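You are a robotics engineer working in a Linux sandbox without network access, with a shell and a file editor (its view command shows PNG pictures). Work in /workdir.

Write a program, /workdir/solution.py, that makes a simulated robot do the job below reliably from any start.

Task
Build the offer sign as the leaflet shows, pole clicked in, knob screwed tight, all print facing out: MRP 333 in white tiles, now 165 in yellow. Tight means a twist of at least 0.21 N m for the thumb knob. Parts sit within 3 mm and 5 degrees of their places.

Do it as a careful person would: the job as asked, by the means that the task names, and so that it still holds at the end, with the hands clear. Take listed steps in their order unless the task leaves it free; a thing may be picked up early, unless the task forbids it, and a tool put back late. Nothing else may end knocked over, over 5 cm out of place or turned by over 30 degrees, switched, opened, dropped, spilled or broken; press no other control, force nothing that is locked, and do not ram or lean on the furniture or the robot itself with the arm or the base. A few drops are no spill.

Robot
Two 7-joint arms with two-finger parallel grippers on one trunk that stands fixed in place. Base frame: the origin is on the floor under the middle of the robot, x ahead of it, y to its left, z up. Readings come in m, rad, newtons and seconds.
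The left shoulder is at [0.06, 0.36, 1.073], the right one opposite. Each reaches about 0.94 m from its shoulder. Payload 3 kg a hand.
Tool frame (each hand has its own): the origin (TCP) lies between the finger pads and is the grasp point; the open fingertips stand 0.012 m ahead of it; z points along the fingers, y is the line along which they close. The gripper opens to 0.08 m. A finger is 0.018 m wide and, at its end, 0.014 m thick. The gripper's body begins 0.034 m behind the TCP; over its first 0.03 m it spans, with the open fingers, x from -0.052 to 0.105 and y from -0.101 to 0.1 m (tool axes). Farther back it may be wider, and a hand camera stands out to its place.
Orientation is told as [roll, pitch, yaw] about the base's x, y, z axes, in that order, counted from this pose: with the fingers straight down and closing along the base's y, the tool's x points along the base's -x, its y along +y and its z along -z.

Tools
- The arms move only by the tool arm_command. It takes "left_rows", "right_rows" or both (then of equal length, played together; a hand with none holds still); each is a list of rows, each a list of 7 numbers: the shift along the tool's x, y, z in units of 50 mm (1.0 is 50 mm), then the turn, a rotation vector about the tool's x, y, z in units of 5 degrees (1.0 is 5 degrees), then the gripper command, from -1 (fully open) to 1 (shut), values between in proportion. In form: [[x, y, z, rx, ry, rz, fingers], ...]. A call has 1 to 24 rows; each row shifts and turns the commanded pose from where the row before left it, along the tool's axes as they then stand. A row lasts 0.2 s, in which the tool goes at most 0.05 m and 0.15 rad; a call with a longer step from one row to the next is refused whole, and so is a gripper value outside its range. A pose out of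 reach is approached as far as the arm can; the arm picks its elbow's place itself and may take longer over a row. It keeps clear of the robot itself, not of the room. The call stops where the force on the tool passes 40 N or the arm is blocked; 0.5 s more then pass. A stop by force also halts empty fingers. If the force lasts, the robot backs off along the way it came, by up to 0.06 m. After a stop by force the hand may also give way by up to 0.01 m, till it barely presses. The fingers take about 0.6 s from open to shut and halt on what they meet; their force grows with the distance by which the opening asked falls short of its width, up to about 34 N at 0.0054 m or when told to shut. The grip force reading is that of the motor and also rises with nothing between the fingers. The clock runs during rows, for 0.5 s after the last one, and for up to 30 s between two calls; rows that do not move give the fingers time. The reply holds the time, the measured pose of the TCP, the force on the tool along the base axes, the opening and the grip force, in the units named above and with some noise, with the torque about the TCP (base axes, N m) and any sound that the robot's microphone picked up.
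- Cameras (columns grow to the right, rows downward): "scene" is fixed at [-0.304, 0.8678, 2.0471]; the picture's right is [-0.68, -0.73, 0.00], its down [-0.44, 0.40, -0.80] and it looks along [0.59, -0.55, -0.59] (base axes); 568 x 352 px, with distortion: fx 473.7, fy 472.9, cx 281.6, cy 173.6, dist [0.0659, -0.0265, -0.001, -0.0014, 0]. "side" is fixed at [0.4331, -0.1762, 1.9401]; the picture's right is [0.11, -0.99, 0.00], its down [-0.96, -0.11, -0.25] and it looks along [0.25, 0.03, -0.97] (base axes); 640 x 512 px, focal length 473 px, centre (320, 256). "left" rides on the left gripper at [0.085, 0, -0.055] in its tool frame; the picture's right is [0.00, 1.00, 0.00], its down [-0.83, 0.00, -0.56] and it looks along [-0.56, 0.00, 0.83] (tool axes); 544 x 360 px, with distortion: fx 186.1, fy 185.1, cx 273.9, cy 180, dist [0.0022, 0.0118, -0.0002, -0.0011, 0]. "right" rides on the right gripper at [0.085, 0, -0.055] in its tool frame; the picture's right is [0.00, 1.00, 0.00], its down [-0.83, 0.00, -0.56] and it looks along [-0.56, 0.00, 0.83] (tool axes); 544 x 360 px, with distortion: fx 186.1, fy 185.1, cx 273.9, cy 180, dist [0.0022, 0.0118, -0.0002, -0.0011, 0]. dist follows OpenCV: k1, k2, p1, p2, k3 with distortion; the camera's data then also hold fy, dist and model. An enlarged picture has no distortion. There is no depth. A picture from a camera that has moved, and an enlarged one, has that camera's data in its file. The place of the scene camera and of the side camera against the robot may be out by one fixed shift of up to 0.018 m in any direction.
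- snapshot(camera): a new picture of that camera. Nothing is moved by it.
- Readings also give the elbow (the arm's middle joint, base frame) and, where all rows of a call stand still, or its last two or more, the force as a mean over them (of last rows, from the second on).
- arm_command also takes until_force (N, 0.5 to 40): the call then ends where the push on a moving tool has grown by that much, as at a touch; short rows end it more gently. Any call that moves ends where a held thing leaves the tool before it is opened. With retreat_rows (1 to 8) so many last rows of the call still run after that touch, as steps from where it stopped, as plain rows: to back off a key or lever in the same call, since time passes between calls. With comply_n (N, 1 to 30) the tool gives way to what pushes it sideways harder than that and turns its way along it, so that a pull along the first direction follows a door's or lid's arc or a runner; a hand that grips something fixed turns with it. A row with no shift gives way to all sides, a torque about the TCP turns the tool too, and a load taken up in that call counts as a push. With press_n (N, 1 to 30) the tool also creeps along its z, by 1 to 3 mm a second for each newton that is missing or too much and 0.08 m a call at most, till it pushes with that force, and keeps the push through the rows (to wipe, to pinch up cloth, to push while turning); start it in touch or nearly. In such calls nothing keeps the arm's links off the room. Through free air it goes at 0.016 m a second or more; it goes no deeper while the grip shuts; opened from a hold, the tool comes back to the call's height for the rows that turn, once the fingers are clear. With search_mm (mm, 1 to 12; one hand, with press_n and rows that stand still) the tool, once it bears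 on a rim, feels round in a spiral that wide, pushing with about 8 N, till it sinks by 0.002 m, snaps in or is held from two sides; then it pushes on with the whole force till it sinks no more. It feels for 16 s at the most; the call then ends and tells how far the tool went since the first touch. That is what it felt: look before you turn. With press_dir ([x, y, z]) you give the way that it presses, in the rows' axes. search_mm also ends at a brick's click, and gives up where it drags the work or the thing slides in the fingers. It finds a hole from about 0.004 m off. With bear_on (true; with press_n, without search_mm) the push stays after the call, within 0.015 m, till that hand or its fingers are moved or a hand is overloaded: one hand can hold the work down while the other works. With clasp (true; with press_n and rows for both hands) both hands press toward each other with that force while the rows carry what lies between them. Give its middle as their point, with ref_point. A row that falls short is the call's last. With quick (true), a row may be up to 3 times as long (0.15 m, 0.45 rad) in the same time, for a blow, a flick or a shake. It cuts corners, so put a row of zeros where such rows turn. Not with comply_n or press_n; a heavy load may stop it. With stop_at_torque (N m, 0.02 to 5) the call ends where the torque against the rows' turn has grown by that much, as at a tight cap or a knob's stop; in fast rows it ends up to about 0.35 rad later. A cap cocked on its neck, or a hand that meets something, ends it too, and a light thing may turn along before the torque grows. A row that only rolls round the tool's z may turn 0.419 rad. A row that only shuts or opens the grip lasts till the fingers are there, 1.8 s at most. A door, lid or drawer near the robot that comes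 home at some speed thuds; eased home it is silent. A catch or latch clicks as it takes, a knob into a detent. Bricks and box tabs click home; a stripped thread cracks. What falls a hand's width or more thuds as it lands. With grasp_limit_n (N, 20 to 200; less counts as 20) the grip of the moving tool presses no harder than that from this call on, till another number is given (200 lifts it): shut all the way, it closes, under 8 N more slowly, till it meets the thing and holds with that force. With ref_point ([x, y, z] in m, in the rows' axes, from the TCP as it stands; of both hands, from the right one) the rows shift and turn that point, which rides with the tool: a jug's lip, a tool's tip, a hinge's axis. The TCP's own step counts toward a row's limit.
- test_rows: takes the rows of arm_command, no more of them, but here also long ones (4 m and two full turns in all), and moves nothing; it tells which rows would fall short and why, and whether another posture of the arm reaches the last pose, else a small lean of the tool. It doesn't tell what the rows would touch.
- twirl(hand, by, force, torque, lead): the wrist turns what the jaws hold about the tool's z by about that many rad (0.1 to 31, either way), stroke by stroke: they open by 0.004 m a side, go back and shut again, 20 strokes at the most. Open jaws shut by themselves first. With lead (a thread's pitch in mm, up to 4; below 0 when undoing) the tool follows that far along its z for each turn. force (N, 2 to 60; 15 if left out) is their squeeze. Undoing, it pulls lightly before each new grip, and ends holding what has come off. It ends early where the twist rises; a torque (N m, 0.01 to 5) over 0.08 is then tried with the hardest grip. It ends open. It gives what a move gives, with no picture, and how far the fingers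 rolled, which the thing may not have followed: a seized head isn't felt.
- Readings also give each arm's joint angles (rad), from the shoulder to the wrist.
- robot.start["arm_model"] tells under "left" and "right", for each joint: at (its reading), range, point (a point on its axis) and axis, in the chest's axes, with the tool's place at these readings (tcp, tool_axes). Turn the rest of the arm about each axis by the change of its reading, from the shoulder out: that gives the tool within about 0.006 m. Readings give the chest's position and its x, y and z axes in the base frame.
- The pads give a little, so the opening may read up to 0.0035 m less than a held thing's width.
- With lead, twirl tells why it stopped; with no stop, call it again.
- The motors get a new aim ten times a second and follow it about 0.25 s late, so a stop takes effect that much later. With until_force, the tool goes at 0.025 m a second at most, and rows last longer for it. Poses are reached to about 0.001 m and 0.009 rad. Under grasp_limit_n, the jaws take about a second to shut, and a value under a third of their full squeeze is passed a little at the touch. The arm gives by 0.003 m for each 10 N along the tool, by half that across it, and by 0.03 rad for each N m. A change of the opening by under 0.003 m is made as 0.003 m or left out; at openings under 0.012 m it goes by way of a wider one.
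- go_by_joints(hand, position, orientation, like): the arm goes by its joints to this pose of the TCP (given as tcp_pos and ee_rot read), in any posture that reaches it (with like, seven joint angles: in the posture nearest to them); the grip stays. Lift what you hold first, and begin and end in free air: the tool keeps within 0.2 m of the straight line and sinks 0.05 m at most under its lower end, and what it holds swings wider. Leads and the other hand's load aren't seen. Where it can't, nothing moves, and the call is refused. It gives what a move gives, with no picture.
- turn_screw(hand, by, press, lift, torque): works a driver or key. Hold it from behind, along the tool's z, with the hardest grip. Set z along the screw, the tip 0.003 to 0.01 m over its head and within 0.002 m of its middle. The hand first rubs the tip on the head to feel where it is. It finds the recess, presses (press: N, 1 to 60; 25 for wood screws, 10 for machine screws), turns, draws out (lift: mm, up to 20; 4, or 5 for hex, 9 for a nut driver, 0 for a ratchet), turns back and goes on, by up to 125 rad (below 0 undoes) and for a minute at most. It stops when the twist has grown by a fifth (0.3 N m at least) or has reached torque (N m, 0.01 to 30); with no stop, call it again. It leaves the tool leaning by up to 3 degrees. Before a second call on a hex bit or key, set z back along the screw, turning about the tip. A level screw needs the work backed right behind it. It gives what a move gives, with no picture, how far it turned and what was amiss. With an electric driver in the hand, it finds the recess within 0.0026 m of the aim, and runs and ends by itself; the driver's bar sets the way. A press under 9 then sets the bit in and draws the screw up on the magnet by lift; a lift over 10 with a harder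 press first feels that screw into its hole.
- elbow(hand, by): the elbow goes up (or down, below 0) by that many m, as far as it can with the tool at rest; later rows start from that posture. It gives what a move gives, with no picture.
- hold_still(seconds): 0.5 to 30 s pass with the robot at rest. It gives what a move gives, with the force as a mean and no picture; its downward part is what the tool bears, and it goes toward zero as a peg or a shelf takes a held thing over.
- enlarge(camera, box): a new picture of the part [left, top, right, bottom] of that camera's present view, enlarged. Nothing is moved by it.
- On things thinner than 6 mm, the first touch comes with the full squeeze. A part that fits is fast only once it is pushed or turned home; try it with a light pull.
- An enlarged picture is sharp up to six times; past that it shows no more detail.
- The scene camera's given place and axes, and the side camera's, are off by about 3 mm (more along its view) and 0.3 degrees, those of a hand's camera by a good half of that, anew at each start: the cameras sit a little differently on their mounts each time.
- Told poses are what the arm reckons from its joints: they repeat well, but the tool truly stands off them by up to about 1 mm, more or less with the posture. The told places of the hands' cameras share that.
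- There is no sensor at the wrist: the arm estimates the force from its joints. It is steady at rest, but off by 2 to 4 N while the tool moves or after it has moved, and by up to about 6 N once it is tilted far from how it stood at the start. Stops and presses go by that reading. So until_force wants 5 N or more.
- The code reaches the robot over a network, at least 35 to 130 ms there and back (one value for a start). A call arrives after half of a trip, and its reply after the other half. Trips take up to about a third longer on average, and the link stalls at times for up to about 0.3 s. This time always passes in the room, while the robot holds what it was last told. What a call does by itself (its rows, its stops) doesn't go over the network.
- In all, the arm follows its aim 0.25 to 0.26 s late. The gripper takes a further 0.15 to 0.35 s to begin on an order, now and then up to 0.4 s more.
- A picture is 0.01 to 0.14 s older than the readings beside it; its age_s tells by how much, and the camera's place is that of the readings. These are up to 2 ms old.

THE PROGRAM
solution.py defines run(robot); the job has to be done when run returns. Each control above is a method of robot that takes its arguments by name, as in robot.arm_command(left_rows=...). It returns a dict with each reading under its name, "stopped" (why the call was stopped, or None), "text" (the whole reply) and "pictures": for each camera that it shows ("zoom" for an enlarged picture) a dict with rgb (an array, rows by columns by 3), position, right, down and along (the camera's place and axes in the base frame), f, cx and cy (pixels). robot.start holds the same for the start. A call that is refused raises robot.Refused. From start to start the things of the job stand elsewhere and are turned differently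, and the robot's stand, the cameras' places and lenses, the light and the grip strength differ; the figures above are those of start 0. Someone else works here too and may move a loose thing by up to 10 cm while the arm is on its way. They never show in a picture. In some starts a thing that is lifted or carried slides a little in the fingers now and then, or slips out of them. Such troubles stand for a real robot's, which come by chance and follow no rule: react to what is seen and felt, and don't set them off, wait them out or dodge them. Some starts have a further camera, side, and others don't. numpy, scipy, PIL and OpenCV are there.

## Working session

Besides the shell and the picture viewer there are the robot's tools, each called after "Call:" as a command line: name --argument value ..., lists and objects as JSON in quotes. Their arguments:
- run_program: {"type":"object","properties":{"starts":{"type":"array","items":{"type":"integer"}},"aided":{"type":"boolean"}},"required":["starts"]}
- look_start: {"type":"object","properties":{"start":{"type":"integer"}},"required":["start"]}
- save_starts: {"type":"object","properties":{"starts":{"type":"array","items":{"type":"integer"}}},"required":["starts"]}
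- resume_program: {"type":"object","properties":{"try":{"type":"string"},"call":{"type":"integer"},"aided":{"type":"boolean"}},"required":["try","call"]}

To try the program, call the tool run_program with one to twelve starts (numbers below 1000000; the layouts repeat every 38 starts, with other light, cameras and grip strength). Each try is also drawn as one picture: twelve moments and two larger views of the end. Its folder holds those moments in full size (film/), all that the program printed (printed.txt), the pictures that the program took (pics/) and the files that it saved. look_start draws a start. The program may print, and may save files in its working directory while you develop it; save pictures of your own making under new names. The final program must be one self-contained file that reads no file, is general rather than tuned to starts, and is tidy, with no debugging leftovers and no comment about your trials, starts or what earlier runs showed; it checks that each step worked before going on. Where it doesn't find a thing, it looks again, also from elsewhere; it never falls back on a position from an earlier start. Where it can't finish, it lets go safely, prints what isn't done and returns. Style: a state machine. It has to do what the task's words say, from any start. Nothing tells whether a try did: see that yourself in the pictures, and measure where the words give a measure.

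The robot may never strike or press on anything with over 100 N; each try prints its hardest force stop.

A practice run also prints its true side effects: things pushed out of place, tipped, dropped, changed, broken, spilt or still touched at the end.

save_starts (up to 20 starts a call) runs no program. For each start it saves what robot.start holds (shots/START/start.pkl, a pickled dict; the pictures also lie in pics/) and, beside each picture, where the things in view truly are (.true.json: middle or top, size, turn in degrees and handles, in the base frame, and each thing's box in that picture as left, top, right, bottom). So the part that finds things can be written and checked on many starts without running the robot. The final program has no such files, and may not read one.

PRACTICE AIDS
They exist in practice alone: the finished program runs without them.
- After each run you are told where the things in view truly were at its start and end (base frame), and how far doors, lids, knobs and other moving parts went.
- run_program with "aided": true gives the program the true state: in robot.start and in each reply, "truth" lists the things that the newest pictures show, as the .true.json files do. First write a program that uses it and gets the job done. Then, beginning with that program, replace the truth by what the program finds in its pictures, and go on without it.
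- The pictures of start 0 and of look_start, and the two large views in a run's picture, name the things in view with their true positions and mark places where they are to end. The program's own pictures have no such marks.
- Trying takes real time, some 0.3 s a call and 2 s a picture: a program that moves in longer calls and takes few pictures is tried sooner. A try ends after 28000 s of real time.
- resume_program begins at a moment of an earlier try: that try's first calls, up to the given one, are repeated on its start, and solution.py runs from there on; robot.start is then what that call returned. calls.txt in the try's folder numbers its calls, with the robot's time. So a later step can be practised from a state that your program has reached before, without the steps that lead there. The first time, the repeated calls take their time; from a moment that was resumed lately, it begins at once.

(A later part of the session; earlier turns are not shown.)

```bash
cd /workdir && cat src/00_head.py src/10_geometry.py src/20_shape.py src/30_parts.py
```

```text
"""Builds the offer sign as its leaflet shows."""

import math
from collections import Counter, namedtuple
from contextlib import contextmanager
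from functools import cached_property, lru_cache, partial
from itertools import product

import cv2
import numpy as np
from scipy.spatial import ConvexHull
from scipy.spatial.transform import Rotation


# ---------------------------------------------------------------------------
# Geometry.  A pose is a 4x4 matrix.  Lengths are in m, but shapes are drawn in mm.
# ---------------------------------------------------------------------------

MM = 1e-3
DEG = math.pi / 180
EX, EY, EZ = np.eye(3)


def shift(x=0.0, y=0.0, z=0.0):
    pose = np.eye(4)
    pose[:3, 3] = x, y, z
    return pose


def turn(axis, angle=1.0):
    pose = np.eye(4)
    pose[:3, :3] = cv2.Rodrigues(np.asarray(axis, float) * angle)[0]
    return pose


def invert(pose):
    inverse = np.eye(4)
    inverse[:3, :3] = pose[:3, :3].T
    inverse[:3, 3] = -pose[:3, :3].T @ pose[:3, 3]
    return inverse


def carry(pose, points):
    return np.asarray(points, float) @ pose[:3, :3].T + pose[:3, 3]


def unit(vectors):
    vectors = np.asarray(vectors, float)
    return vectors / np.maximum(np.linalg.norm(vectors, axis=-1, keepdims=True), 1e-12)


def rotation_between(start, end):
    """Rotation vector, in base axes, that turns one pose into the other."""
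    return Rotation.from_matrix(end[:3, :3] @ start[:3, :3].T).as_rotvec()


def angle_between(start, end):
    return float(np.linalg.norm(rotation_between(start, end)))


def distance(start, end):
    return float(np.linalg.norm(start[:3, 3] - end[:3, 3]))


def nudged(pose, move=(0, 0, 0), rotation=(0, 0, 0)):
    """The pose moved along, and turned in place about, the base axes."""
    result = turn(rotation) @ pose
    result[:3, 3] = pose[:3, 3] + move
    return result


def raised(pose, height):
    return nudged(pose, (0, 0, height))


def between(start, end, share):
    return nudged(start, (end[:3, 3] - start[:3, 3]) * share, rotation_between(start, end) * share)


def standing(position, heading):
    """Pose of an upright part.  With heading 0 its print faces the robot."""
    return shift(*position) @ turn(EZ, heading - math.pi / 2)


def heading_of(pose):
    return math.atan2(pose[0, 0], -pose[1, 0])


def tilt_of(pose):
    return math.acos(min(1.0, max(-1.0, pose[2, 2])))


def righted(pose, pivot):
    """The pose with its tilt taken out by a turn about the pivot."""
    upright = standing((0, 0, 0), heading_of(pose))
    return nudged(upright, pivot - carry(upright, carry(invert(pose), pivot)))


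def wrapped(angle, period=2 * math.pi):
    return (angle + period / 2) % period - period / 2


# ---------------------------------------------------------------------------
# Shapes: edges to be matched with pictures, coloured skin, and convex solids
# that hide things from a camera and stand in the way of a hand.
# ---------------------------------------------------------------------------

class Solid:
    """A convex body given by its corners."""

    def __init__(self, corners):
        self.corners = np.asarray(corners, float)
        planes = np.unique(np.round(ConvexHull(self.corners).equations, 7), axis=0)
        self.normals, self.offsets = planes[:, :3], -planes[:, 3]

    def depth(self, points):
        """How far each point lies outside (a lower bound); below 0 inside."""
        return (points @ self.normals.T - self.offsets).max(axis=1)

    def hides(self, eye, points, shrink=0.35 * MM):
        """Which of the points have this body between them and the eye."""
        room = self.offsets - shrink - points @ self.normals.T
        rate = (eye - points) @ self.normals.T
        rate[np.abs(rate) < 1e-12] = 1e-12
        reach = room / rate
        enter = np.where(rate < 0, reach, 0.0).max(axis=1)
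        leave = np.where(rate > 0, reach, 1.0).min(axis=1)
        return enter < leave


class Shape:
    """A part's model.  x points to its right, y to its back and z up; drawn in mm."""

    def __init__(self, spacing=3.0):
        self.spacing = spacing
        self.points, self.tangents, self.radii = np.zeros((0, 3)), np.zeros((0, 3)), np.zeros(0)
        self.skin, self.solids = {}, []

    def _add_edge(self, points, tangents, radius=0.0):
        self.points = np.vstack([self.points, np.asarray(points) * MM])
        self.tangents = np.vstack([self.tangents, np.broadcast_to(tangents, np.shape(points))])
        self.radii = np.append(self.radii, np.full(len(points), radius * MM))

    def line(self, start, end, radius=0.0):
        """A straight edge; with a radius, the two outlines of a rod about it."""
        start, end = np.array(start, float), np.array(end, float)
        count = int(np.linalg.norm(end - start) / self.spacing + 0.987)
        points = start + np.outer((np.arange(count) + 0.5) / count, end - start)
        for side in ((radius, -radius) if radius else (0.0,)):
            self._add_edge(points, unit(end - start), side)

    def ring(self, centre, radius, axis=2, count=None):
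        count = count or max(10, int(2 * math.pi * radius / self.spacing + 0.987))
        angles = (np.arange(count) + 0.5) * 2 * math.pi / count
        spokes = np.insert(np.c_[np.cos(angles), np.sin(angles)], axis, 0.0, axis=1)
        self._add_edge(np.array(centre) + radius * spokes, np.cross(np.eye(3)[axis], spokes))

    def rectangle(self, centre, half_x, half_y, corner=0.0):
        """The straight sides of a level rectangle with rounded corners."""
        x, y, z = centre
        for side in (-1, 1):
            self.line((x - half_x + corner, y + side * half_y, z), (x + half_x - corner, y + side * half_y, z))
            self.line((x + side * half_x, y - half_y + corner, z), (x + side * half_x, y + half_y - corner, z))

    def prism(self, polygon, axis, low, high, edges=True):
        ends = [np.insert(np.array(polygon, float), axis, level, axis=1) for level in (low, high)]
        self.solids.append(Solid(np.vstack(ends) * MM))
        if edges:
            for index in range(len(polygon)):
                self.line(ends[0][index], ends[1][index])
                for end in ends:
                    self.line(end[index - 1], end[index])

    def box(self, xs, ys, zs, edges=True):
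        corners = [(xs[0], ys[0]), (xs[1], ys[0]), (xs[1], ys[1]), (xs[0], ys[1])]
        self.prism(corners, 2, *zs, edges=edges)

    def cylinder(self, centre, radius, low, high, axis=2):
        angles = np.arange(24) * math.pi / 12
        self.prism(np.array(centre) + radius * np.c_[np.cos(angles), np.sin(angles)], axis, low, high, edges=False)
        ends = [np.insert(np.array(centre, float), axis, level) for level in (low, high)]
        self.line(*ends, radius=radius)
        for end in ends:
            self.ring(end, radius, axis)

    def post(self, centre, half_x, half_y, corner, low, high):
        """An upright bar with rounded corners."""
        x, y = centre
        polygon = []
        for quarter, (side_x, side_y) in enumerate(((1, 1), (-1, 1), (-1, -1), (1, -1))):
            axis = (x + side_x * (half_x - corner), y + side_y * (half_y - corner))
            self.line((*axis, low), (*axis, high), radius=corner)
            for angle in (quarter + np.array([0, 0.5, 1])) * math.pi / 2:
                polygon.append((axis[0] + corner * math.cos(angle), axis[1] + corner * math.sin(angle)))
        self.prism(polygon, 2, low, high, edges=False)
        for level in (low, high):
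            self.rectangle((x, y, level), half_x, half_y, corner * 0.7)

    def paint(self, colour, xs, ys, zs, counts=(5, 1, 5)):
        """Marks a patch of the surface as having a colour."""
        grid = np.meshgrid(*[np.linspace(*span, count) for span, count in zip((xs, ys, zs), counts)])
        points = np.stack(grid, axis=-1).reshape(-1, 3) * MM
        self.skin[colour] = np.vstack([self.skin.get(colour, np.zeros((0, 3))), points])

    def add(self, other, pose):
        self.points = np.vstack([self.points, carry(pose, other.points)])
        self.tangents = np.vstack([self.tangents, other.tangents @ pose[:3, :3].T])
        self.radii = np.append(self.radii, other.radii)
        self.solids += [Solid(carry(pose, solid.corners)) for solid in other.solids]
        for colour, points in other.skin.items():
            self.skin[colour] = np.vstack([self.skin.get(colour, np.zeros((0, 3))), carry(pose, points)])
        return self

    @cached_property
    def corners(self):
        return np.vstack([solid.corners for solid in self.solids])

    @cached_property
    def middle(self):
        return (self.corners.min(axis=0) + self.corners.max(axis=0)) / 2

    @cached_property
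    def size(self):
        """Radius of a ball about the middle that holds the shape."""
        return float(np.linalg.norm(self.corners - self.middle, axis=1).max())

    @cached_property
    def hull(self):
        low, high = self.corners.min(axis=0), self.corners.max(axis=0)
        return Solid(list(product(*zip(low, high))))

    def hides(self, pose, eye, points):
        back = invert(pose)
        eye, points = carry(back, eye), carry(back, points)
        hidden = self.hull.hides(eye, points)
        if hidden.any():
            hidden[hidden] = np.any([solid.hides(eye, points[hidden]) for solid in self.solids], axis=0)
        return hidden

    def nearest(self, pose, points, most):
        """The least distance of the points from this shape, as far as it is under most."""
        points = carry(invert(pose), points)
        points = points[self.hull.depth(points) < most]
        return min([most] + [float(solid.depth(points).min()) for solid in self.solids if len(points)])

    def outline(self, pose, eye):
        """Edge points and tangents in the base frame; those of rods depend on the eye."""
        points, tangents = carry(pose, self.points), self.tangents @ pose[:3, :3].T
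        sight = eye - points
        sight -= tangents * np.sum(sight * tangents, axis=1, keepdims=True)
        sine = self.radii / np.maximum(np.linalg.norm(sight, axis=1), 0.02)
        spokes = np.cross(tangents, unit(sight)) * np.sqrt(1 - sine ** 2)[:, None] + unit(sight) * sine[:, None]
        return points + self.radii[:, None] * spokes, tangents


def clearance(bodies, obstacles, most):
    """The least distance between two lists of (shape, pose), as far as it is under most."""
    for (shape, pose), (other, place) in product(bodies, obstacles):
        if other.nearest(place, carry(pose, [shape.middle]), shape.size + most) < shape.size + most:
            most = other.nearest(place, carry(pose, shape.points), most)
            most = shape.nearest(pose, carry(place, other.points), most)
    return most


# ---------------------------------------------------------------------------
# The parts of the sign, their holders, the work station and the hand.
# Each part has its origin in the middle of its lower end.
# ---------------------------------------------------------------------------

TABLE_TOP, HOLDER_TOP = 0.876, 0.884
TABLE_FRONT = -112.0
SLOT_DEPTH, THREAD_PITCH = 15.5, 1.0
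YELLOW_SLOTS = [(29.1 + 47.8 * index, -68.0, 4.0) for index in (-1, 0, 1)]
WHITE_SLOTS = [(43.0 + 37.9 * index, -44.0, 64.0) for index in (-1, 0, 1)]
PLATE_SLOT, DISC_SLOT = (-43.7, -20.1, 105.5), (65.9, -20.1, 105.5)
RACK_WHITE = [(57.0 * index, -28.0, 8.0) for index in range(-2, 3)]
RACK_YELLOW = [(57.0 * index, 28.0, 8.0) for index in range(-2, 3)]
HOLDER_PLATE, HOLDER_DISC, HOLDER_POLE = (-70.0, -75.0, 8.0), (40.0, -55.0, 8.0), (118.0, 80.0, 8.0)
POLE_IN_FOOT, FRAME_ON_POLE, KNOB_ON_FRAME = (0, 0, 12.0), (0, 0, 54.5), (0, 0, 118.9)
SLEEVE_MOUTH = (0, 0, 69.3)
QUARTERS, TWELFTHS = range(0, 360, 90), range(0, 360, 30)


def at(place):
    """The pose of a place that is given in mm."""
    return shift(*np.array(place) * MM)


def add_slot(shape, place, width):
    x, y, floor = place
    half, rim = width / 2, floor + SLOT_DEPTH
    shape.box((x - half - 2.6, x + half + 2.6), (y - 5.2, y + 5.2), (floor, rim), edges=False)
    shape.rectangle((x, y, rim), half + 3.2, 5.2, 3.0)
    shape.rectangle((x, y, rim), half + 1.9, 3.9, 2.3)


def make_foot():
    shape = Shape(4.0)
    shape.box((-94.7, 94.7), (-106.7, 22.7), (0.3, 11.7))
    shape.spacing = 1.5
    shape.post((0, 0), 13.2, 13.2, 4.0, 12, 48)
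    shape.rectangle((0, 0, 48), 10.8, 10.8, 2.5)
    shape.paint("light", (-85, 85), (-98, 14), (12, 12), (7, 5, 1))
    return shape


def make_pole():
    shape = Shape(4.0)
    shape.post((0, 0), 8, 8, 1.2, 0, 170)
    shape.spacing = 1.2
    for level in (0, 170):
        shape.rectangle((0, 0, level), 7.9, 7.9, 1.5)
    shape.cylinder((0, 0), 2.9, 170, 181)
    return shape


def make_frame():
    shape = Shape()
    wall = [(-73.5, 0), (12, 0), (12, 30), (-11, 105.5), (-25.7, 105.5), (-73.5, 15)]
    for span in ((-107, -104.1), (104.1, 107)):
        shape.prism(wall, 0, *span)
    for ys, zs in (((-73.5, -46.3), (0.3, 3.5)), ((-49.7, -46.3), (3.5, 64.4)), ((-49.7, -22.4), (61, 64.4)),
                   ((-25.8, -22.4), (64.4, 105.5)), ((-25.8, -11), (102.1, 105.5))):
        shape.box((-104.1, 104.1), ys, zs, edges=False)
    for y, z in ((-73.5, 3.5), (-49.7, 3.5), (-49.7, 64.4), (-25.8, 64.4), (-25.8, 105.5), (-11, 105.5),
                 (-11, 102.1), (-22.4, 61), (-46.3, 0.3)):
        shape.line((-104.1, y, z), (104.1, y, z))
    for places, width in ((YELLOW_SLOTS, 40), (WHITE_SLOTS, 30), ([PLATE_SLOT], 110), ([DISC_SLOT], 30)):
        for place in places:
            add_slot(shape, place, width)
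    shape.spacing = 1.5
    shape.post((0, 0), 11.7, 11.7, 4.0, 69.3, 115.5)
    shape.box((-11.9, 11.9), (-11.9, 11.9), (115.5, 118.9))
    shape.ring((0, 0, 118.9), 3.9)
    for y, zs in ((-49.7, (25, 58)), (-46.3, (10, 55)), (-25.8, (84, 100)), (-22.4, (70, 98))):
        shape.paint("green", (-30, 95), (y, y), zs, (6, 1, 2))
    for x in (-107, 107):
        shape.paint("green", (x, x), (-45, -10), (15, 60), (1, 2, 2))
    return shape


def make_knob():
    shape = Shape(1.5)
    shape.cylinder((0, 0), 8, 0, 8)
    shape.cylinder((0, 0), 14, 8, 24)
    for level in (0, 24):
        shape.ring((0, 0, level), 3.3, count=24)
        shape.paint("dark", (-5, 5), (-5, 5), (level, level), (2, 2, 1))
    for side in (-14, 14):
        shape.paint("dark", (-2, 2), (side, side), (12, 20), (2, 1, 2))
    return shape


def make_card(width, height, colour):
    shape = Shape(1.5 if width < 50 else 2.5)
    shape.box((0.1 - width / 2, width / 2 - 0.1), (-1.9, 1.9), (0.1, height - 0.1))
    for y in (-1.9, 1.9):
        for x in (3.5 - width / 2, width / 2 - 3.5):
            shape.paint(colour, (x, x), (y, y), (SLOT_DEPTH + 4, height - 4), (1, 1, 4))
        shape.paint(colour, (3.5 - width / 2, width / 2 - 3.5), (y, y), (height - 2.5, height - 2.5), (4, 1, 1))
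    return shape


def make_disc():
    shape = Shape(2.0)
    shape.cylinder((0, 55), 35.9, -1.9, 1.9, axis=1)
    shape.box((-14.9, 14.9), (-1.9, 1.9), (0.1, 22))
    star = [((32.8, 23.8)[index % 2] * math.sin(index * math.pi / 14), -1.9,
             55 + (32.8, 23.8)[index % 2] * math.cos(index * math.pi / 14)) for index in range(29)]
    for start, end in zip(star, star[1:]):
        shape.line(start, end)
    for z in (42, 68):
        shape.paint("yellow", (-14, 14), (-1.9, -1.9), (z, z), (5, 1, 1))
    shape.paint("red", (-20, 20), (1.9, 1.9), (35, 75), (3, 1, 3))
    return shape


def make_holder(half_x, half_y, slots):
    shape = Shape(6.0)
    shape.box((-half_x, half_x), (-half_y, half_y), (0, 8))
    for place, width in slots:
        add_slot(shape, place, width)
    return shape


def make_station():
    """The table and all that stands round the work, about the middle of the tile rack."""
    shape = Shape()
    shape.box((-600, 1200), (TABLE_FRONT, 600), (-60, 0), edges=False)
    shape.box((-600, 1200), (278, 600), (295, 900), edges=False)
    shape.box((-600, 1200), (325, 600), (0, 295), edges=False)
    shape.box((765, 825), (268, 325), (0, 295), edges=False)
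    shape.box((885, 1200), (150, 325), (0, 295), edges=False)
    shape.box((435, 545), (152, 238), (0, 33), edges=False)
    shape.box((-475, -365), (150, 325), (0, 295), edges=False)
    shape.box((-800, -560), (40, 325), (0, 295), edges=False)
    leaflet = Shape()
    leaflet.prism([(-97, 0), (97, 0), (60, 266), (30, 266)], 0, -210, 210, edges=False)
    return shape.add(leaflet, at((-57, 200, 0)) @ turn(EZ, 12 * DEG))


FOOT, POLE, FRAME, KNOB, DISC = make_foot(), make_pole(), make_frame(), make_knob(), make_disc()
WHITE_TILE, YELLOW_TILE = make_card(30, 43, "light"), make_card(40, 61, "yellow")
PLATE = make_card(110, 45, "purple")
RACK = make_holder(145, 50, [(place, 30) for place in RACK_WHITE] + [(place, 40) for place in RACK_YELLOW])
HOLDER = make_holder(135, 100, [(HOLDER_PLATE, 110), (HOLDER_DISC, 30)])
HOLDER.box((106, 130), (68, 92), (8, 38), edges=False)
STATION = make_station()
TILES = (WHITE_TILE, YELLOW_TILE)
CARDS = (*TILES, PLATE, DISC)


@lru_cache(maxsize=None)
def ways_to_rest(shape):
    """The poses in which a shape may be found on a level top, with its middle over the origin."""
    all_round = range(0, 360, 15)
    if shape is KNOB:
        ways = [(0, 0), (180, 0), *product([90], range(0, 360, 20))]
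    elif shape in CARDS:
        ways = product([90, -90], all_round)
    elif shape is POLE:
        ways = product([90], all_round)
    else:
        ways = product([0], range(-30, 31, 15) if shape in (RACK, HOLDER) else all_round)
    poses = [standing((0, 0, 0), heading * DEG) @ turn(EX, tumble * DEG) for tumble, heading in ways]
    return [nudged(pose, -np.append(carry(pose, shape.middle)[:2], carry(pose, shape.corners)[:, 2].min()))
            for pose in poses]


def finger_marks(gap):
    """The edges by which the fingers show in the hand's own camera, in tool axes."""
    shape = Shape(1.5)
    for side in (-1, 1):
        for ends in (((8.82, 9.43, 8.0), (8.82, 9.43, -4.5)), ((8.82, 14.33, 8.0), (8.82, 14.33, -4.5)),
                     ((8.82, 2, 9.3), (8.82, 13, 9.3)), ((8.82, 2, -5.82), (8.82, 8.5, -5.82)),
                     ((-8.82, 2, -5.82), (-8.82, 7, -5.82)), ((7.5, 8, -6.33), (-7.5, 8, -6.33)),
                     ((9, 8.9, -7.7), (9, 17.07, -20)), ((-9, 8.6, -7.5), (-9, 13.06, -16)),
                     ((9, 16.58, -7.7), (9, 24.94, -20))):
            shape.line(*[(x, side * (gap / MM / 2 + y), z) for x, y, z in ends])
    shape.box((-18, 18), (-102, 102), (-105, -34), edges=False)
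    return shape


@lru_cache(maxsize=None)
def finger_shape(gap_mm):
    shape = Shape(4.0)
    for side in (-1, 1):
        inner = side * gap_mm / 2
        pad = [(-8.9, -6), (8.9, -6), (8.9, 9.3), (5.5, 12), (-5.5, 12), (-8.9, 9.3)]
        shape.prism(pad, 1, inner, inner + side * 14.3)
        shank = [(8, -6), (15.6, -6), (26.5, -23), (26.5, -34), (10, -34)]
        shape.prism([(inner + side * y, z) for y, z in shank], 0, -9.5, 9.5)
    shape.box((-18, 18), (-102, 102), (-105, -34), edges=False)
    return shape


def make_hand():
    """The gripper's body with its camera and wrist, in tool axes, and a little air round it."""
    shape = Shape(9.0)
    shape.box((-22, 22), (-106, 106), (-109, -30))
    shape.box((-56, -18), (-20, 20), (-84, -39))
    shape.prism([(67, -41), (110, -41), (110, -83), (28, -104), (18, -81)], 1, -17, 17)
    shape.cylinder((0, 0), 49, -200, -101)
    shape.box((-24, 24), (-88, -40), (-152, -105))
    return shape


HAND = make_hand()
```

```bash
cd /workdir && cat src/40_vision.py src/45_digits.py src/50_arm.py
```

```text
# ---------------------------------------------------------------------------
# Vision: shapes are searched for in pictures and then fitted to their edges.
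# ---------------------------------------------------------------------------

class View:
    """An undistorted picture, its camera's pose, and the (shape, pose) pairs in the way."""

    BINS = 8

    def __init__(self, rgb, camera, focal, centre, blockers=(), white=(1.0, 1.0, 1.0)):
        self.rgb, self.camera, self.focal = rgb, camera, focal
        self.centre = np.array(centre, float) - 0.5
        self.eye, self.blockers, self.white = camera[:3, 3], list(blockers), np.array(white, np.float32)
        self._maps = {}

    def project(self, points):
        local = (points - self.eye) @ self.camera[:3, :3]
        depth = np.maximum(local[..., 2], 1e-3)
        return self.centre + self.focal * local[..., :2] / depth[..., None], depth

    def inside(self, pixels, border=3):
        height, width = self.rgb.shape[:2]
        return ((pixels > border) & (pixels < (width - 1 - border, height - 1 - border))).all(axis=-1)

    def sees(self, points, blockers=(), border=3):
        seen = self.inside(self.project(points)[0], border)
        for shape, pose in [*blockers, *self.blockers]:
            if seen.any():
                seen[seen] = ~shape.hides(pose, self.eye, points[seen])
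        return seen

    def edge_normals(self, points, tangents):
        """Unit normals of edges in the picture, and how little the edges are foreshortened."""
        pixels, depth = self.project(points)
        along = (self.project(points + 1e-4 * tangents)[0] - pixels) * (depth / self.focal / 1e-4)[:, None]
        return unit(along[:, ::-1] * (1, -1)), np.minimum(np.linalg.norm(along, axis=1), 1.0)

    @staticmethod
    def sample(image, pixels):
        flat = np.clip(pixels, -9, 9999).astype(np.float32).reshape(-1, pixels.shape[-2], 2)
        values = cv2.remap(image, flat, None, cv2.INTER_LINEAR, borderValue=0)
        return values.reshape(pixels.shape[:-1] + image.shape[2:])

    @cached_property
    def gradients(self):
        """Gradients of the colour planes along x and y, in units of the picture's grain."""
        smooth = cv2.GaussianBlur(np.sqrt(self.rgb.astype(np.float32) + 4), (0, 0), 0.9)
        pair = [cv2.Scharr(smooth, -1, 1, 0), cv2.Scharr(smooth, -1, 0, 1)]
        grain = max(float(np.percentile(np.linalg.norm(pair[0], axis=2), 40)), 0.3)
        return [part / grain for part in pair]

    def edge_map(self, tolerance):
        """For each edge direction: how well an edge within so many pixels shows."""
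        tolerance = max(1, int(round(tolerance)))
        if tolerance not in self._maps:
            grad_x, grad_y = self.gradients
            angles = np.arange(self.BINS) * math.pi / self.BINS
            across = [np.linalg.norm(grad_x * math.cos(a) + grad_y * math.sin(a), axis=2) for a in angles]
            disc = cv2.getStructuringElement(cv2.MORPH_ELLIPSE, (tolerance // 2 * 2 + 1,) * 2)
            layers = []
            for index, angle in enumerate(angles):
                layer = np.maximum(across[index] - across[index - self.BINS // 2], 0)
                layer = cv2.filter2D(layer, -1, streak(angle + math.pi / 2, 4))
                layer = cv2.dilate(layer ** 2 / (layer ** 2 + 4), disc)
                layers.append(cv2.GaussianBlur(layer, (0, 0), 0.4 * tolerance + 0.3))
            layers = np.array(layers)
            self._maps[tolerance] = layers - 0.8 * layers.mean(axis=0)
        return self._maps[tolerance]

    def colour_map(self, colour):
        if colour not in self._maps:
            self._maps[colour] = colour_likeness(cv2.GaussianBlur(self.rgb, (0, 0), 1.3) / self.white, colour)
        return self._maps[colour]

    def edge_offsets(self, pixels, normals, reach):
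        """Edges found across each model point: their offsets in pixels and their strengths."""
        steps = np.arange(-reach - 1, reach + 2)
        tangents = normals[:, ::-1] * (1, -1)
        spots = pixels[:, None] + steps[None, :, None] * normals[:, None]
        grad_x, grad_y = (sum(self.sample(part, spots + k * tangents[:, None]) for k in (-3, -1.5, 0, 1.5, 3)) / 5
                          for part in self.gradients)
        across = np.linalg.norm(grad_x * normals[:, :1, None] + grad_y * normals[:, 1:, None], axis=2)
        along = np.linalg.norm(grad_x * tangents[:, :1, None] + grad_y * tangents[:, 1:, None], axis=2)
        before, here, after = across[:, :-2], across[:, 1:-1], across[:, 2:]
        peaks = (here > before) & (here >= after) & (here > 1.5) & (here > 2 * along[:, 1:-1])
        offsets = steps[1:-1] + 0.5 * (after - before) / np.maximum(2 * here - before - after, 1e-6)
        return np.where(peaks, offsets, 0.0), np.where(peaks, (here - 1) / (here + 2.5), 0.0)


def streak(angle, half):
    """A filter that averages along a direction."""
    x, y = np.meshgrid(*[np.arange(-half, half + 1.0)] * 2)
    along, across = x * math.cos(angle) + y * math.sin(angle), y * math.cos(angle) - x * math.sin(angle)
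    kernel = np.exp(-across ** 2 / 0.6 - along ** 2 / half ** 2)
    return (kernel / kernel.sum()).astype(np.float32)


def ramp(values, low, high):
    return np.clip((values - low) / (high - low), 0, 1).astype(np.float32)


def colour_likeness(image, colour):
    """From 0 to 1: how much each pixel has one of the parts' colours."""
    red, green, blue = np.moveaxis(np.log(image.astype(np.float32) + 6), -1, 0)
    light = (red + green + blue) / 3
    plain = ramp(np.maximum(abs(red - green), abs(blue - green)), 0.30, 0.18)
    if colour == "yellow":
        return ramp(np.minimum(red, green) - blue, 0.35, 0.6) * ramp(red - green, 0.45, 0.3) * ramp(red, 4.0, 4.4)
    if colour == "red":
        return ramp(red - np.maximum(green, blue), 0.3, 0.55)
    if colour == "purple":
        return ramp(blue - green, 0.28, 0.45) * ramp(red - green, 0.02, 0.12)
    if colour == "green":
        return ramp(green - red, 0.14, 0.24) * ramp(blue - green, 0.13, 0.06) * ramp(blue - green, -0.25, -0.15)
    if colour == "light":
        return plain * ramp(light, 4.35, 4.6)
    return ramp(light, 4.3, 4.05) * ramp(blue - red, 0.22, 0.12) * ramp(green - red, 0.16, 0.1)


Match = namedtuple("Match", "pose score")
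CELL = 0.08


def search(shape, guesses, views, span, step, others=(), keep=4):
    """Tries each guess at all level shifts up to span; gives the best distinct matches."""
    ticks = np.arange(-round(span / step), round(span / step) + 1) * step
    shifts = np.array([(x, y, 0.0) for x, y in product(ticks, ticks)])
    some = thinned(np.arange(len(shape.points)), 300)
    matches = []
    for guess in guesses:
        blockers = [(shape, guess), *others]
        sums, weight = np.zeros(len(shifts)), 0.0
        for view in views:
            pixel, depth = view.project(carry(guess, shape.middle))
            if view.inside(pixel, -0.5 * view.focal * shape.size / depth):
                points, tangents = (table[some] for table in shape.outline(guess, view.eye))
                chosen = thinned(np.flatnonzero(view.sees(points, blockers, -99)), 120)
                normals, weights = view.edge_normals(points[chosen], tangents[chosen])
                bins = np.round(np.arctan2(normals[:, 1], normals[:, 0]) / math.pi * View.BINS).astype(int) % View.BINS
                column, row, inside = _lookup(view, points[chosen], shifts)
                sums += (view.edge_map(min(step * view.focal / depth, 12))[bins, row, column] * inside) @ weights
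                weight += inside @ weights
        scores = sums / np.maximum(weight, 25) * (0.2 + 0.8 * colour_share(shape, guess, views, others, shifts))
        matches.append(Match(nudged(guess, shifts[np.argmax(scores)]), float(scores.max())))
    distinct = []
    for match in sorted(matches, key=lambda m: -m.score):
        if len(distinct) < keep and all(
                distance(match.pose, m.pose) > 3 * step or angle_between(match.pose, m.pose) > 25 * DEG for m in distinct):
            distinct.append(match)
    return distinct


def colour_share(shape, pose, views, others=(), shifts=np.zeros((1, 3))):
    """For each shift of the pose: the share of the shape's skin that shows in its colours."""
    sums, counts = np.zeros((2, len(shifts)))
    for view, (colour, skin) in product(views, shape.skin.items()):
        skin = carry(pose, skin[thinned(np.arange(len(skin)), 80)])
        column, row, inside = _lookup(view, skin[view.sees(skin, [(shape, pose), *others], -99)], shifts)
        sums += (view.colour_map(colour)[row, column] * inside).sum(axis=1)
        counts += inside.sum(axis=1)
    return (sums + 1) / (counts + 1)


def find(shape, rests, spots, views, others=(), levels=(TABLE_TOP,)):
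    """Looks for a shape round the spots, in each of its ways to rest and on each level."""
    step = min(shape.size / 6, 12 * MM)
    cube = np.array(list(product(*[np.linspace(-CELL / 2, CELL / 2, 9)] * 2, (-shape.size / 4, 0, shape.size / 4))))
    guesses = []
    for spot in spots:
        place = shift(*spot, np.mean(levels))
        cloud = carry(place @ rests[0], shape.middle) + cube
        if not shape.skin or any(
                view.sample(view.colour_map(colour), view.project(cloud)[0])[view.sees(cloud, others)].sum() > 1
                for view, colour in product(views, shape.skin)):
            guesses += [place @ rest for rest in rests]
    best = Match(None, 0.0)
    for rough in search(shape, guesses, views, CELL / 2, step, others, keep=4):
        turns = [nudged(rough.pose, (0, 0, level - np.mean(levels)), (0, 0, angle * DEG))
                 for level in levels for angle in (range(-9, 10, 3) if len(rests) > 1 else (0,))]
        for fine in search(shape, turns, views, 2 * step, step / 4, others, keep=2):
            match = fit(shape, fine.pose, views, freedoms(move=(4, 4, 0), rotation=(0, 0, 2)), others, tries=4)
            best = max(best, match, key=lambda m: m.score)
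    return best


def thinned(indices, most):
    return indices if len(indices) <= most else indices[np.linspace(0, len(indices) - 1, most).astype(int)]


def _lookup(view, points, shifts):
    pixels = np.rint(view.project(points[None] + shifts[:, None])[0])
    inside = view.inside(pixels, 0)
    pixels = np.where(inside[..., None], pixels, 0).astype(int)
    return pixels[..., 0], pixels[..., 1], inside


class EdgeSet:
    """The edges that pictures show near a shape at a pose, and how a small move would meet them."""

    def __init__(self, shape, pose, views, reach, others=(), pivot=None):
        self.pivot = carry(pose, shape.middle) if pivot is None else pivot
        rows = [self._gather(shape, pose, view, reach, others) for view in views]
        rows = [row for row in rows if row]
        self.count = sum(len(row[0]) for row in rows)
        if rows:
            self.rates, self.offsets, self.strengths, self.weights, self.pixel = (
                np.concatenate(column) for column in zip(*rows))

    def _gather(self, shape, pose, view, reach, others):
        points, tangents = shape.outline(pose, view.eye)
        seen = view.sees(points, [(shape, pose), *others])
        if not seen.any():
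            return None
        points, tangents = points[seen], tangents[seen]
        pixels, depth = view.project(points)
        normals, weights = view.edge_normals(points, tangents)
        pixel = depth / view.focal
        rates = np.stack([np.sum((view.project(points + 1e-5 * axis)[0] - pixels) * normals, axis=1)
                          for axis in np.eye(3)], axis=1) * pixel[:, None] / 1e-5
        offsets, strengths = view.edge_offsets(pixels, normals, int(np.clip(reach / np.median(pixel), 3, 45)))
        strongest = np.argsort(-strengths, axis=1)[:, :7]
        offsets, strengths = (np.take_along_axis(table, strongest, axis=1) for table in (offsets, strengths))
        rates = np.hstack([rates, np.cross(points - self.pivot, rates)])
        return rates, offsets * pixel[:, None], strengths, weights, pixel

    def likeness(self, moves, blur):
        """For each move and model point, how near and strong its edges are."""
        misses = self.offsets[None] - (moves @ self.rates.T)[:, :, None]
        spread = blur ** 2 + (0.6 * self.pixel[:, None]) ** 2
        return self.strengths * np.exp(-misses ** 2 / (2 * spread)), misses

    def score(self, moves, blur):
        return self.likeness(moves, blur)[0].max(axis=2) @ self.weights / self.weights.sum()

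    def settle(self, move, freedom, blurs, drift):
        """Least squares on the nearest edges.  A move is freedom @ (numbers of about 1)."""
        for blur in blurs:
            likeness, misses = (table[0] for table in self.likeness((freedom @ move)[None], blur))
            best = likeness.argmax(axis=1)[:, None]
            miss = np.take_along_axis(misses, best, axis=1)[:, 0]
            weight = np.take_along_axis(likeness, best, axis=1)[:, 0] * self.weights
            weight = weight / (4 * (max(blur / 2, 0.25 * MM) ** 2 + (0.6 * self.pixel) ** 2))
            rates = self.rates @ freedom
            normal = rates.T @ (rates * weight[:, None]) + np.eye(len(move))
            move = move + np.linalg.solve(normal, rates.T @ (weight * miss) - move - drift)
        return move


def freedoms(axes=np.eye(4), move=(0, 0, 0), rotation=(0, 0, 0)):
    """The moves that a fit may make: so many mm along, and degrees about, the given axes."""
    table = np.zeros((6, 6))
    table[:3, :3] = axes[:3, :3] * np.array(move) * MM
    table[3:, 3:] = axes[:3, :3] * np.array(rotation) * DEG
    return table[:, np.abs(table).sum(axis=0) > 0]


def fit(shape, pose, views, freedom, others=(), pivot=None, tries=10):
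    """Fits a pose to the pictures' edges.  The score tells how well the edges and colours show."""
    pivot = shape.middle if pivot is None else invert(pose)[:3] @ np.append(pivot, 1)
    reach = np.abs(freedom[:3]).sum(axis=1).max() + shape.size * np.abs(freedom[3:]).sum(axis=1).max()
    drift = np.zeros(freedom.shape[1])
    for stage, reach in enumerate((float(np.clip(reach, 2 * MM, 12 * MM)), 2 * MM, 1.2 * MM)):
        edges = EdgeSet(shape, pose, views, reach, others, carry(pose, pivot))
        if edges.count < 8:
            return Match(pose, 0.0)
        if stage == 0:
            starts = np.random.default_rng(0).uniform(-1, 1, (300, len(drift)))
            starts[0] = 0
            ranking = np.concatenate([edges.score(chunk @ freedom.T, reach / 6) for chunk in np.split(starts, 6)])
            blurs = np.geomspace(max(reach / 5, 0.6 * MM), 0.3 * MM, 7)
            moves = np.array([edges.settle(starts[index], freedom, blurs, drift)
                              for index in (0, *np.argsort(-ranking)[:tries])])
            move = moves[np.argmax(edges.score(moves @ freedom.T, 0.35 * MM) - 0.004 * (moves ** 2).sum(axis=1))]
        else:
            move = edges.settle(0 * drift, freedom, np.array([0.7, 0.5, 0.4, 0.3]) * MM, drift)
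        drift += move
        step = freedom @ move
        pose = shift(*(edges.pivot + step[:3])) @ turn(step[3:]) @ shift(*-edges.pivot) @ pose
    colour = colour_share(shape, pose, views, others)[0]
    return Match(pose, float(edges.score(step[None], 0.45 * MM)[0] * (0.5 + 0.5 * colour)))


# ---------------------------------------------------------------------------
# The digits on the tiles.
# ---------------------------------------------------------------------------

DIGITS = "1235678"
GLYPHS = np.array([list(word) for word in """
    ########## ...####... ..######.. #########. ...#####.. ########## ..######..
    ########## .########. .########. #########. .########. ########## .########.
    ########## .########. ########## #########. .########. ########## .###..###.
    ...####### ####..#### .##...#### ###....... ###....##. ......#### ####..####
    ...####### ......#### ......#### ###....... ###....... .....####. .###..###.
    ...####### ......###. .....####. ########.. ###.####.. .....####. .########.
    ...####### .....####. ....####.. #########. #########. ....####.. .########.
    ...####### .....###.. ....#####. ####..#### ########## ....####.. .########.
    ...####### ....###... ......#### ......#### ####...### ...####... ####..####
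    ...####### ...####... ......#### ......#### ####...### ...####... ###....###
    ...####### .#####.... ####..#### ####..#### ####..#### ..####.... ####..####
    ...####### #########. ########## #########. .######### ..####.... ##########
    ...####### ########## .########. .########. .########. .#####.... .########.
    ...####### ########## ..######.. ..#####... ...####... .####..... ..#####...
""".split()]).reshape(14, len(DIGITS), 10).transpose(1, 0, 2) == "#"


def read_digit(shape, pose, view):
    """The digit on the front of a tile, or None."""
    right, _, top = shape.corners.max(axis=0) / MM
    x, z = np.meshgrid(np.arange(2.5 - right, right - 2.5, 0.4), np.arange(top - 1.5, SLOT_DEPTH + 1.5, -0.4))
    pixels = view.project(carry(pose, np.stack([x, np.full_like(x, -2), z], axis=-1) * MM))[0]
    if not view.inside(pixels, 0).all():
        return None
    face = cv2.GaussianBlur(view.sample(view.rgb[..., 1].astype(np.float32), pixels), (0, 0), 1.0)
    dark, bright = np.percentile(face, (5, 80))
    count, labels, boxes, _ = cv2.connectedComponentsWithStats((face < (dark + bright) / 2).astype(np.uint8))
    if count < 2 or dark > 0.7 * bright:
        return None
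    largest = 1 + np.argmax(boxes[1:, cv2.CC_STAT_AREA])
    left, upper, width, height = boxes[largest, :4]
    ink = (labels == largest)[upper:upper + height, left:left + width].astype(np.float32)
    ink = cv2.resize(ink, (10, 14), interpolation=cv2.INTER_AREA)
    misfits = np.abs(GLYPHS - ink).mean(axis=(1, 2))
    return DIGITS[np.argmin(misfits)] if misfits.min() < 0.2 and height > 0.6 * len(face) else None


# ---------------------------------------------------------------------------
# The arms: reach, motion, grip and the hands' cameras.
# ---------------------------------------------------------------------------

class Setback(Exception):
    """A step did not go as it should."""


DOWN = np.diag([-1.0, 1.0, -1.0, 1.0])
FULL_OPENING = 0.08
STIFFNESS = 2000.0
SIGHT = 20 * DEG
WRIST_LENGTH, WRIST_OFFSET, UPPER_ARM, FOREARM = 0.207, 0.088, 0.3266, 0.3928
TWIST_MIDDLE, TWIST_RANGE = 45 * DEG, 155 * DEG


def camera_pose(picture):
    pose = shift(*picture["position"])
    pose[:3, :3] = Rotation.from_matrix(np.c_[picture["right"], picture["down"], picture["along"]]).as_matrix()
    return pose


def swing_of(pose):
    """Rotation vector that swings the fingers from straight down to where they point."""
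    return unit(np.cross(-EZ, pose[:3, 2])) * math.acos(min(1.0, max(-1.0, -pose[2, 2])))


class Arm:
    def __init__(self, robot, side):
        start = robot.start
        self.robot, self.side = robot, side
        self.handedness = 1 if side == "left" else -1
        self.shoulder = np.array(start["chest position"]) + np.array(start["arm_model"][side]["point"][0])
        self.heard = []
        self.read(start)
        self.aim, self.opening = self.pose, FULL_OPENING
        picture = start["pictures"][side]
        self.told_mount = self.mount = invert(self.pose) @ camera_pose(picture)
        self.focal, self.centre = picture["f"], np.array([picture["cx"], picture["cy"]])
        self.picture_size = np.array(picture["rgb"].shape[1::-1])
        self.white = (1.0, 1.0, 1.0)
        self.rest = shift(0.38, self.handedness * 0.5, 1.16) @ DOWN

    def read(self, reply):
        side = self.side
        self.pose = shift(*reply[side + "_tcp_pos"]) @ DOWN
        self.pose[:3, :3] = Rotation.from_euler("xyz", reply[side + "_ee_rot"]).as_matrix() @ DOWN[:3, :3]
        self.gap, self.force = reply[side + "_finger_gap"], np.array(reply[side + "_wrist_force"])
        self.heard += [line for line in reply.get("text", "").splitlines() if line.startswith("heard")]
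        return reply

    def call(self, control, **arguments):
        try:
            return getattr(self.robot, control)(**arguments)
        except self.robot.Refused as refusal:
            raise Setback(f"{control} was refused: {refusal}") from None

    # Reach

    def wrist(self, pose):
        """The wrist's two joints: the one on the tool's axis, and the one that the forearm holds."""
        roll = carry(pose, (0, 0, -WRIST_LENGTH))
        out = roll - self.shoulder
        return roll, roll - WRIST_OFFSET * unit(out - pose[:3, 2] * (out @ pose[:3, 2]))

    def spare_reach(self, pose):
        return UPPER_ARM + FOREARM - float(np.linalg.norm(self.wrist(pose)[1] - self.shoulder))

    def bearing(self, pose):
        out = carry(pose, (0, 0, -WRIST_LENGTH)) - self.shoulder
        return math.atan2(out[1], out[0])

    def twist(self, pose):
        """How far the last joint stands from the middle of its range."""
        upright = turn(-swing_of(pose)) @ pose @ DOWN
        yaw = math.atan2(upright[1, 0], upright[0, 0])
        return wrapped(yaw - self.bearing(pose) + self.handedness * TWIST_MIDDLE)

    def reaches(self, pose, spare=0.012):
        return self.spare_reach(pose) > spare and abs(self.twist(pose)) < TWIST_RANGE

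    def within_reach(self, pose, spare=0.02):
        """The pose, drawn level toward the shoulder as far as need be."""
        inward = unit((self.shoulder - pose[:3, 3]) * (1, 1, 0))
        for _ in range(6):
            pose = nudged(pose, inward * max(spare - self.spare_reach(pose), 0))
        return pose

    def forearm(self, pose):
        """Points on the middle line of the wrist and the forearm."""
        roll, bend = self.wrist(pose)
        span = min(float(np.linalg.norm(bend - self.shoulder)), UPPER_ARM + FOREARM - 1e-4)
        out = unit(bend - self.shoulder)
        along = (UPPER_ARM ** 2 - FOREARM ** 2 + span ** 2) / (2 * span)
        elbow = self.shoulder + out * along + unit(EZ - out * out[2]) * math.sqrt(max(UPPER_ARM ** 2 - along ** 2, 0))
        return np.array([roll, *(bend + (elbow - bend) * share for share in (0, 0.2, 0.4, 0.6))])

    # Motion

    def turning(self, start, end):
        """A bound on the angle that the tool turns through on its way."""
        yaws = [self.twist(pose) + self.bearing(pose) for pose in (start, end)]
        swing = float(np.linalg.norm(swing_of(end) - swing_of(start)))
        return swing + abs(yaws[1] - yaws[0]) + 0.3 * abs(self.bearing(end) - self.bearing(start))

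    def path(self, start, end, shares):
        """Poses on the straight way; the tool turns the way round that its last joint allows."""
        swings, twists = (swing_of(start), swing_of(end)), (self.twist(start), self.twist(end))
        poses = []
        for share in shares:
            pose = shift(*start[:3, 3] + (end[:3, 3] - start[:3, 3]) * share)
            pose = pose @ turn(swings[0] + (swings[1] - swings[0]) * share)
            twist = twists[0] + (twists[1] - twists[0]) * share
            poses.append(pose @ turn(EZ, twist - self.twist(pose @ DOWN)) @ DOWN)
        return poses

    def follow(self, poses, **options):
        """Runs through the poses, one in each row, and gives the last reply."""
        grip = 1 - 2 * self.opening / FULL_OPENING
        for first in range(0, len(poses), 24):
            batch = poses[first:first + 24]
            steps = [invert(start) @ end for start, end in zip([self.aim, *batch], batch)]
            rows = [[*step[:3, 3] / 0.05, *rotation_between(np.eye(4), step) / (5 * DEG), grip] for step in steps]
            reply = self.read(self.call("arm_command", **{self.side + "_rows": np.array(rows).tolist()}, **options))
            self.aim = batch[-1]
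            if reply["stopped"] or distance(self.aim, self.pose) > 2 * MM or angle_between(self.aim, self.pose) > DEG:
                self.aim = self.pose
            if reply["stopped"]:
                break
        return reply

    def move(self, *goals, stride=0.04, **options):
        """Goes by straight lines from goal to goal, easing in and out."""
        poses = []
        for start, end in zip((self.aim, *goals), goals):
            rows = max(distance(start, end) / stride, self.turning(start, end) / 0.125)
            speeds = np.ones(math.ceil(rows + 1e-9))
            if rows > 1.5 and stride > 0.01:
                speeds = np.r_[0.5, np.ones(math.ceil(rows - 1)), 0.5]
            poses += self.path(start, end, np.cumsum(speeds) / speeds.sum())
        return self.follow(poses, **options)

    def go(self, *goals, **options):
        """A move through free air; it has to arrive."""
        for way in (goals, goals[-1:]):
            reply = self.move(*way, **options)
            if reply["stopped"]:
                raise Setback(f"the {self.side} arm was stopped: {reply['stopped']}")
            if distance(self.pose, goals[-1]) < 4 * MM and angle_between(self.pose, goals[-1]) < 2.5 * DEG:
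                return
        raise Setback(f"the {self.side} arm fell short")

    def creep(self, move, force=None, stride=0.004, **options):
        """Shifts the tool slowly.  With a force it stops at a touch; gives whether it did."""
        rows = math.ceil(np.linalg.norm(move) / stride + 1e-9)
        poses = [nudged(self.aim, np.array(move) * (row + 1) / rows) for row in range(rows)]
        return bool(self.follow(poses, **({"until_force": force} if force else {}), **options)["stopped"])

    def settle(self, goal, point=(0, 0, 0), within=0.35 * MM):
        """Trims the pose until the point, given in tool axes, is where the goal puts it."""
        for _ in range(5):
            rotation = rotation_between(self.pose, goal)
            askew = np.linalg.norm(rotation) > 0.6 * DEG
            if not askew and np.linalg.norm(carry(goal, point) - carry(self.pose, point)) < within:
                break
            rotation = rotation * askew
            miss = carry(goal, point) - carry(nudged(self.pose, rotation=rotation), point)
            self.go(nudged(self.aim, miss, rotation), stride=0.008)

    def press(self, force):
        """Presses straight down with so many newtons and keeps the push."""
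        self.follow([self.aim] * 10, press_n=force, press_dir=(self.pose[:3, :3].T @ -EZ).tolist())

    def ease(self):
        """Takes back the push that the tool bears down with."""
        for _ in range(3):
            if self.force[2] < 5:
                break
            self.follow([raised(self.aim, self.force[2] / STIFFNESS)])
        self.aim = self.pose

    def set_opening(self, opening):
        if opening != self.opening:
            self.opening = opening
            self.follow([self.aim])

    def twirl(self, angle, squeeze, torque):
        """Screws in what is between the fingers and ends open.  Gives whether the torque was reached."""
        reply = self.read(self.call("twirl", hand=self.side, by=angle, force=squeeze, torque=torque, lead=THREAD_PITCH))
        self.aim, self.opening = self.pose, self.gap
        return "rose to the torque" in (reply["stopped"] or "")

    # Camera

    def camera(self, pose=None):
        return (self.pose if pose is None else pose) @ self.mount

    def picture(self, left, top, right, bottom):
        """An enlarged View of a part of the camera's picture."""
        box = [int(round(value)) for value in (left, top, right, bottom)]
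        picture = self.call("enlarge", camera=self.side, box=box)["pictures"]["zoom"]
        self.pose = camera_pose(picture) @ invert(self.told_mount)
        blockers = [(finger_shape(round(self.gap / MM)), self.pose)]
        return View(picture["rgb"], self.camera(), picture["f"], (picture["cx"], picture["cy"]), blockers, self.white)

    def viewpoint(self, target, span, slant, yaw):
        """The pose from which the camera, slanted from the upright, has the target so far ahead."""
        pose = turn(EZ, yaw) @ turn(EY, SIGHT - slant) @ DOWN
        return nudged(pose, target - carry(pose, self.mount[:3, 3] + span * np.array([-math.sin(SIGHT), 0, math.cos(SIGHT)])))

    def look_at(self, points, margin=6 * MM, most=6.0):
        """The closest View that shows the points."""
        local = carry(invert(self.camera()), points)
        depth = np.maximum(local[:, 2:], 0.02)
        pixels, margin = self.centre + self.focal * local[:, :2] / depth, self.focal * margin / depth
        low = np.clip((pixels - margin).min(axis=0), 0, self.picture_size)
        high = np.clip((pixels + margin).max(axis=0), 0, self.picture_size)
        half = self.picture_size / 2 * max(((high - low) / self.picture_size).max(), 1 / most)
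        middle = np.clip((low + high) / 2, half, self.picture_size - half)
        return self.picture(*(middle - half), *(middle + half))

    def calibrate(self):
        """Finds how the camera truly sits on the hand, and its white, from the look of the fingers."""
        marks = finger_marks(self.gap)
        views = [self.look_at(carry(self.pose, half), 9 * MM) for half in np.split(marks.points, 2)]
        for view in views:
            view.blockers = []
        camera = views[0].camera
        match = fit(marks, self.pose, views, freedoms(camera, (3, 3, 5), (0.3, 0.3, 0.3)), pivot=camera[:3, 3], tries=20)
        if match.score < 0.6:
            return False
        self.mount = invert(match.pose) @ camera
        backs = [[(8.8 * MM, side * (self.gap / 2 + 12 * MM), z * MM) for z in range(-3, 7)] for side in (-1, 1)]
        white = np.median([view.sample(view.rgb, view.project(carry(match.pose, back))[0])
                           for view, back in zip(views, backs)], axis=(0, 1))
        self.white = np.maximum(white, 40) / 190
        return True
```

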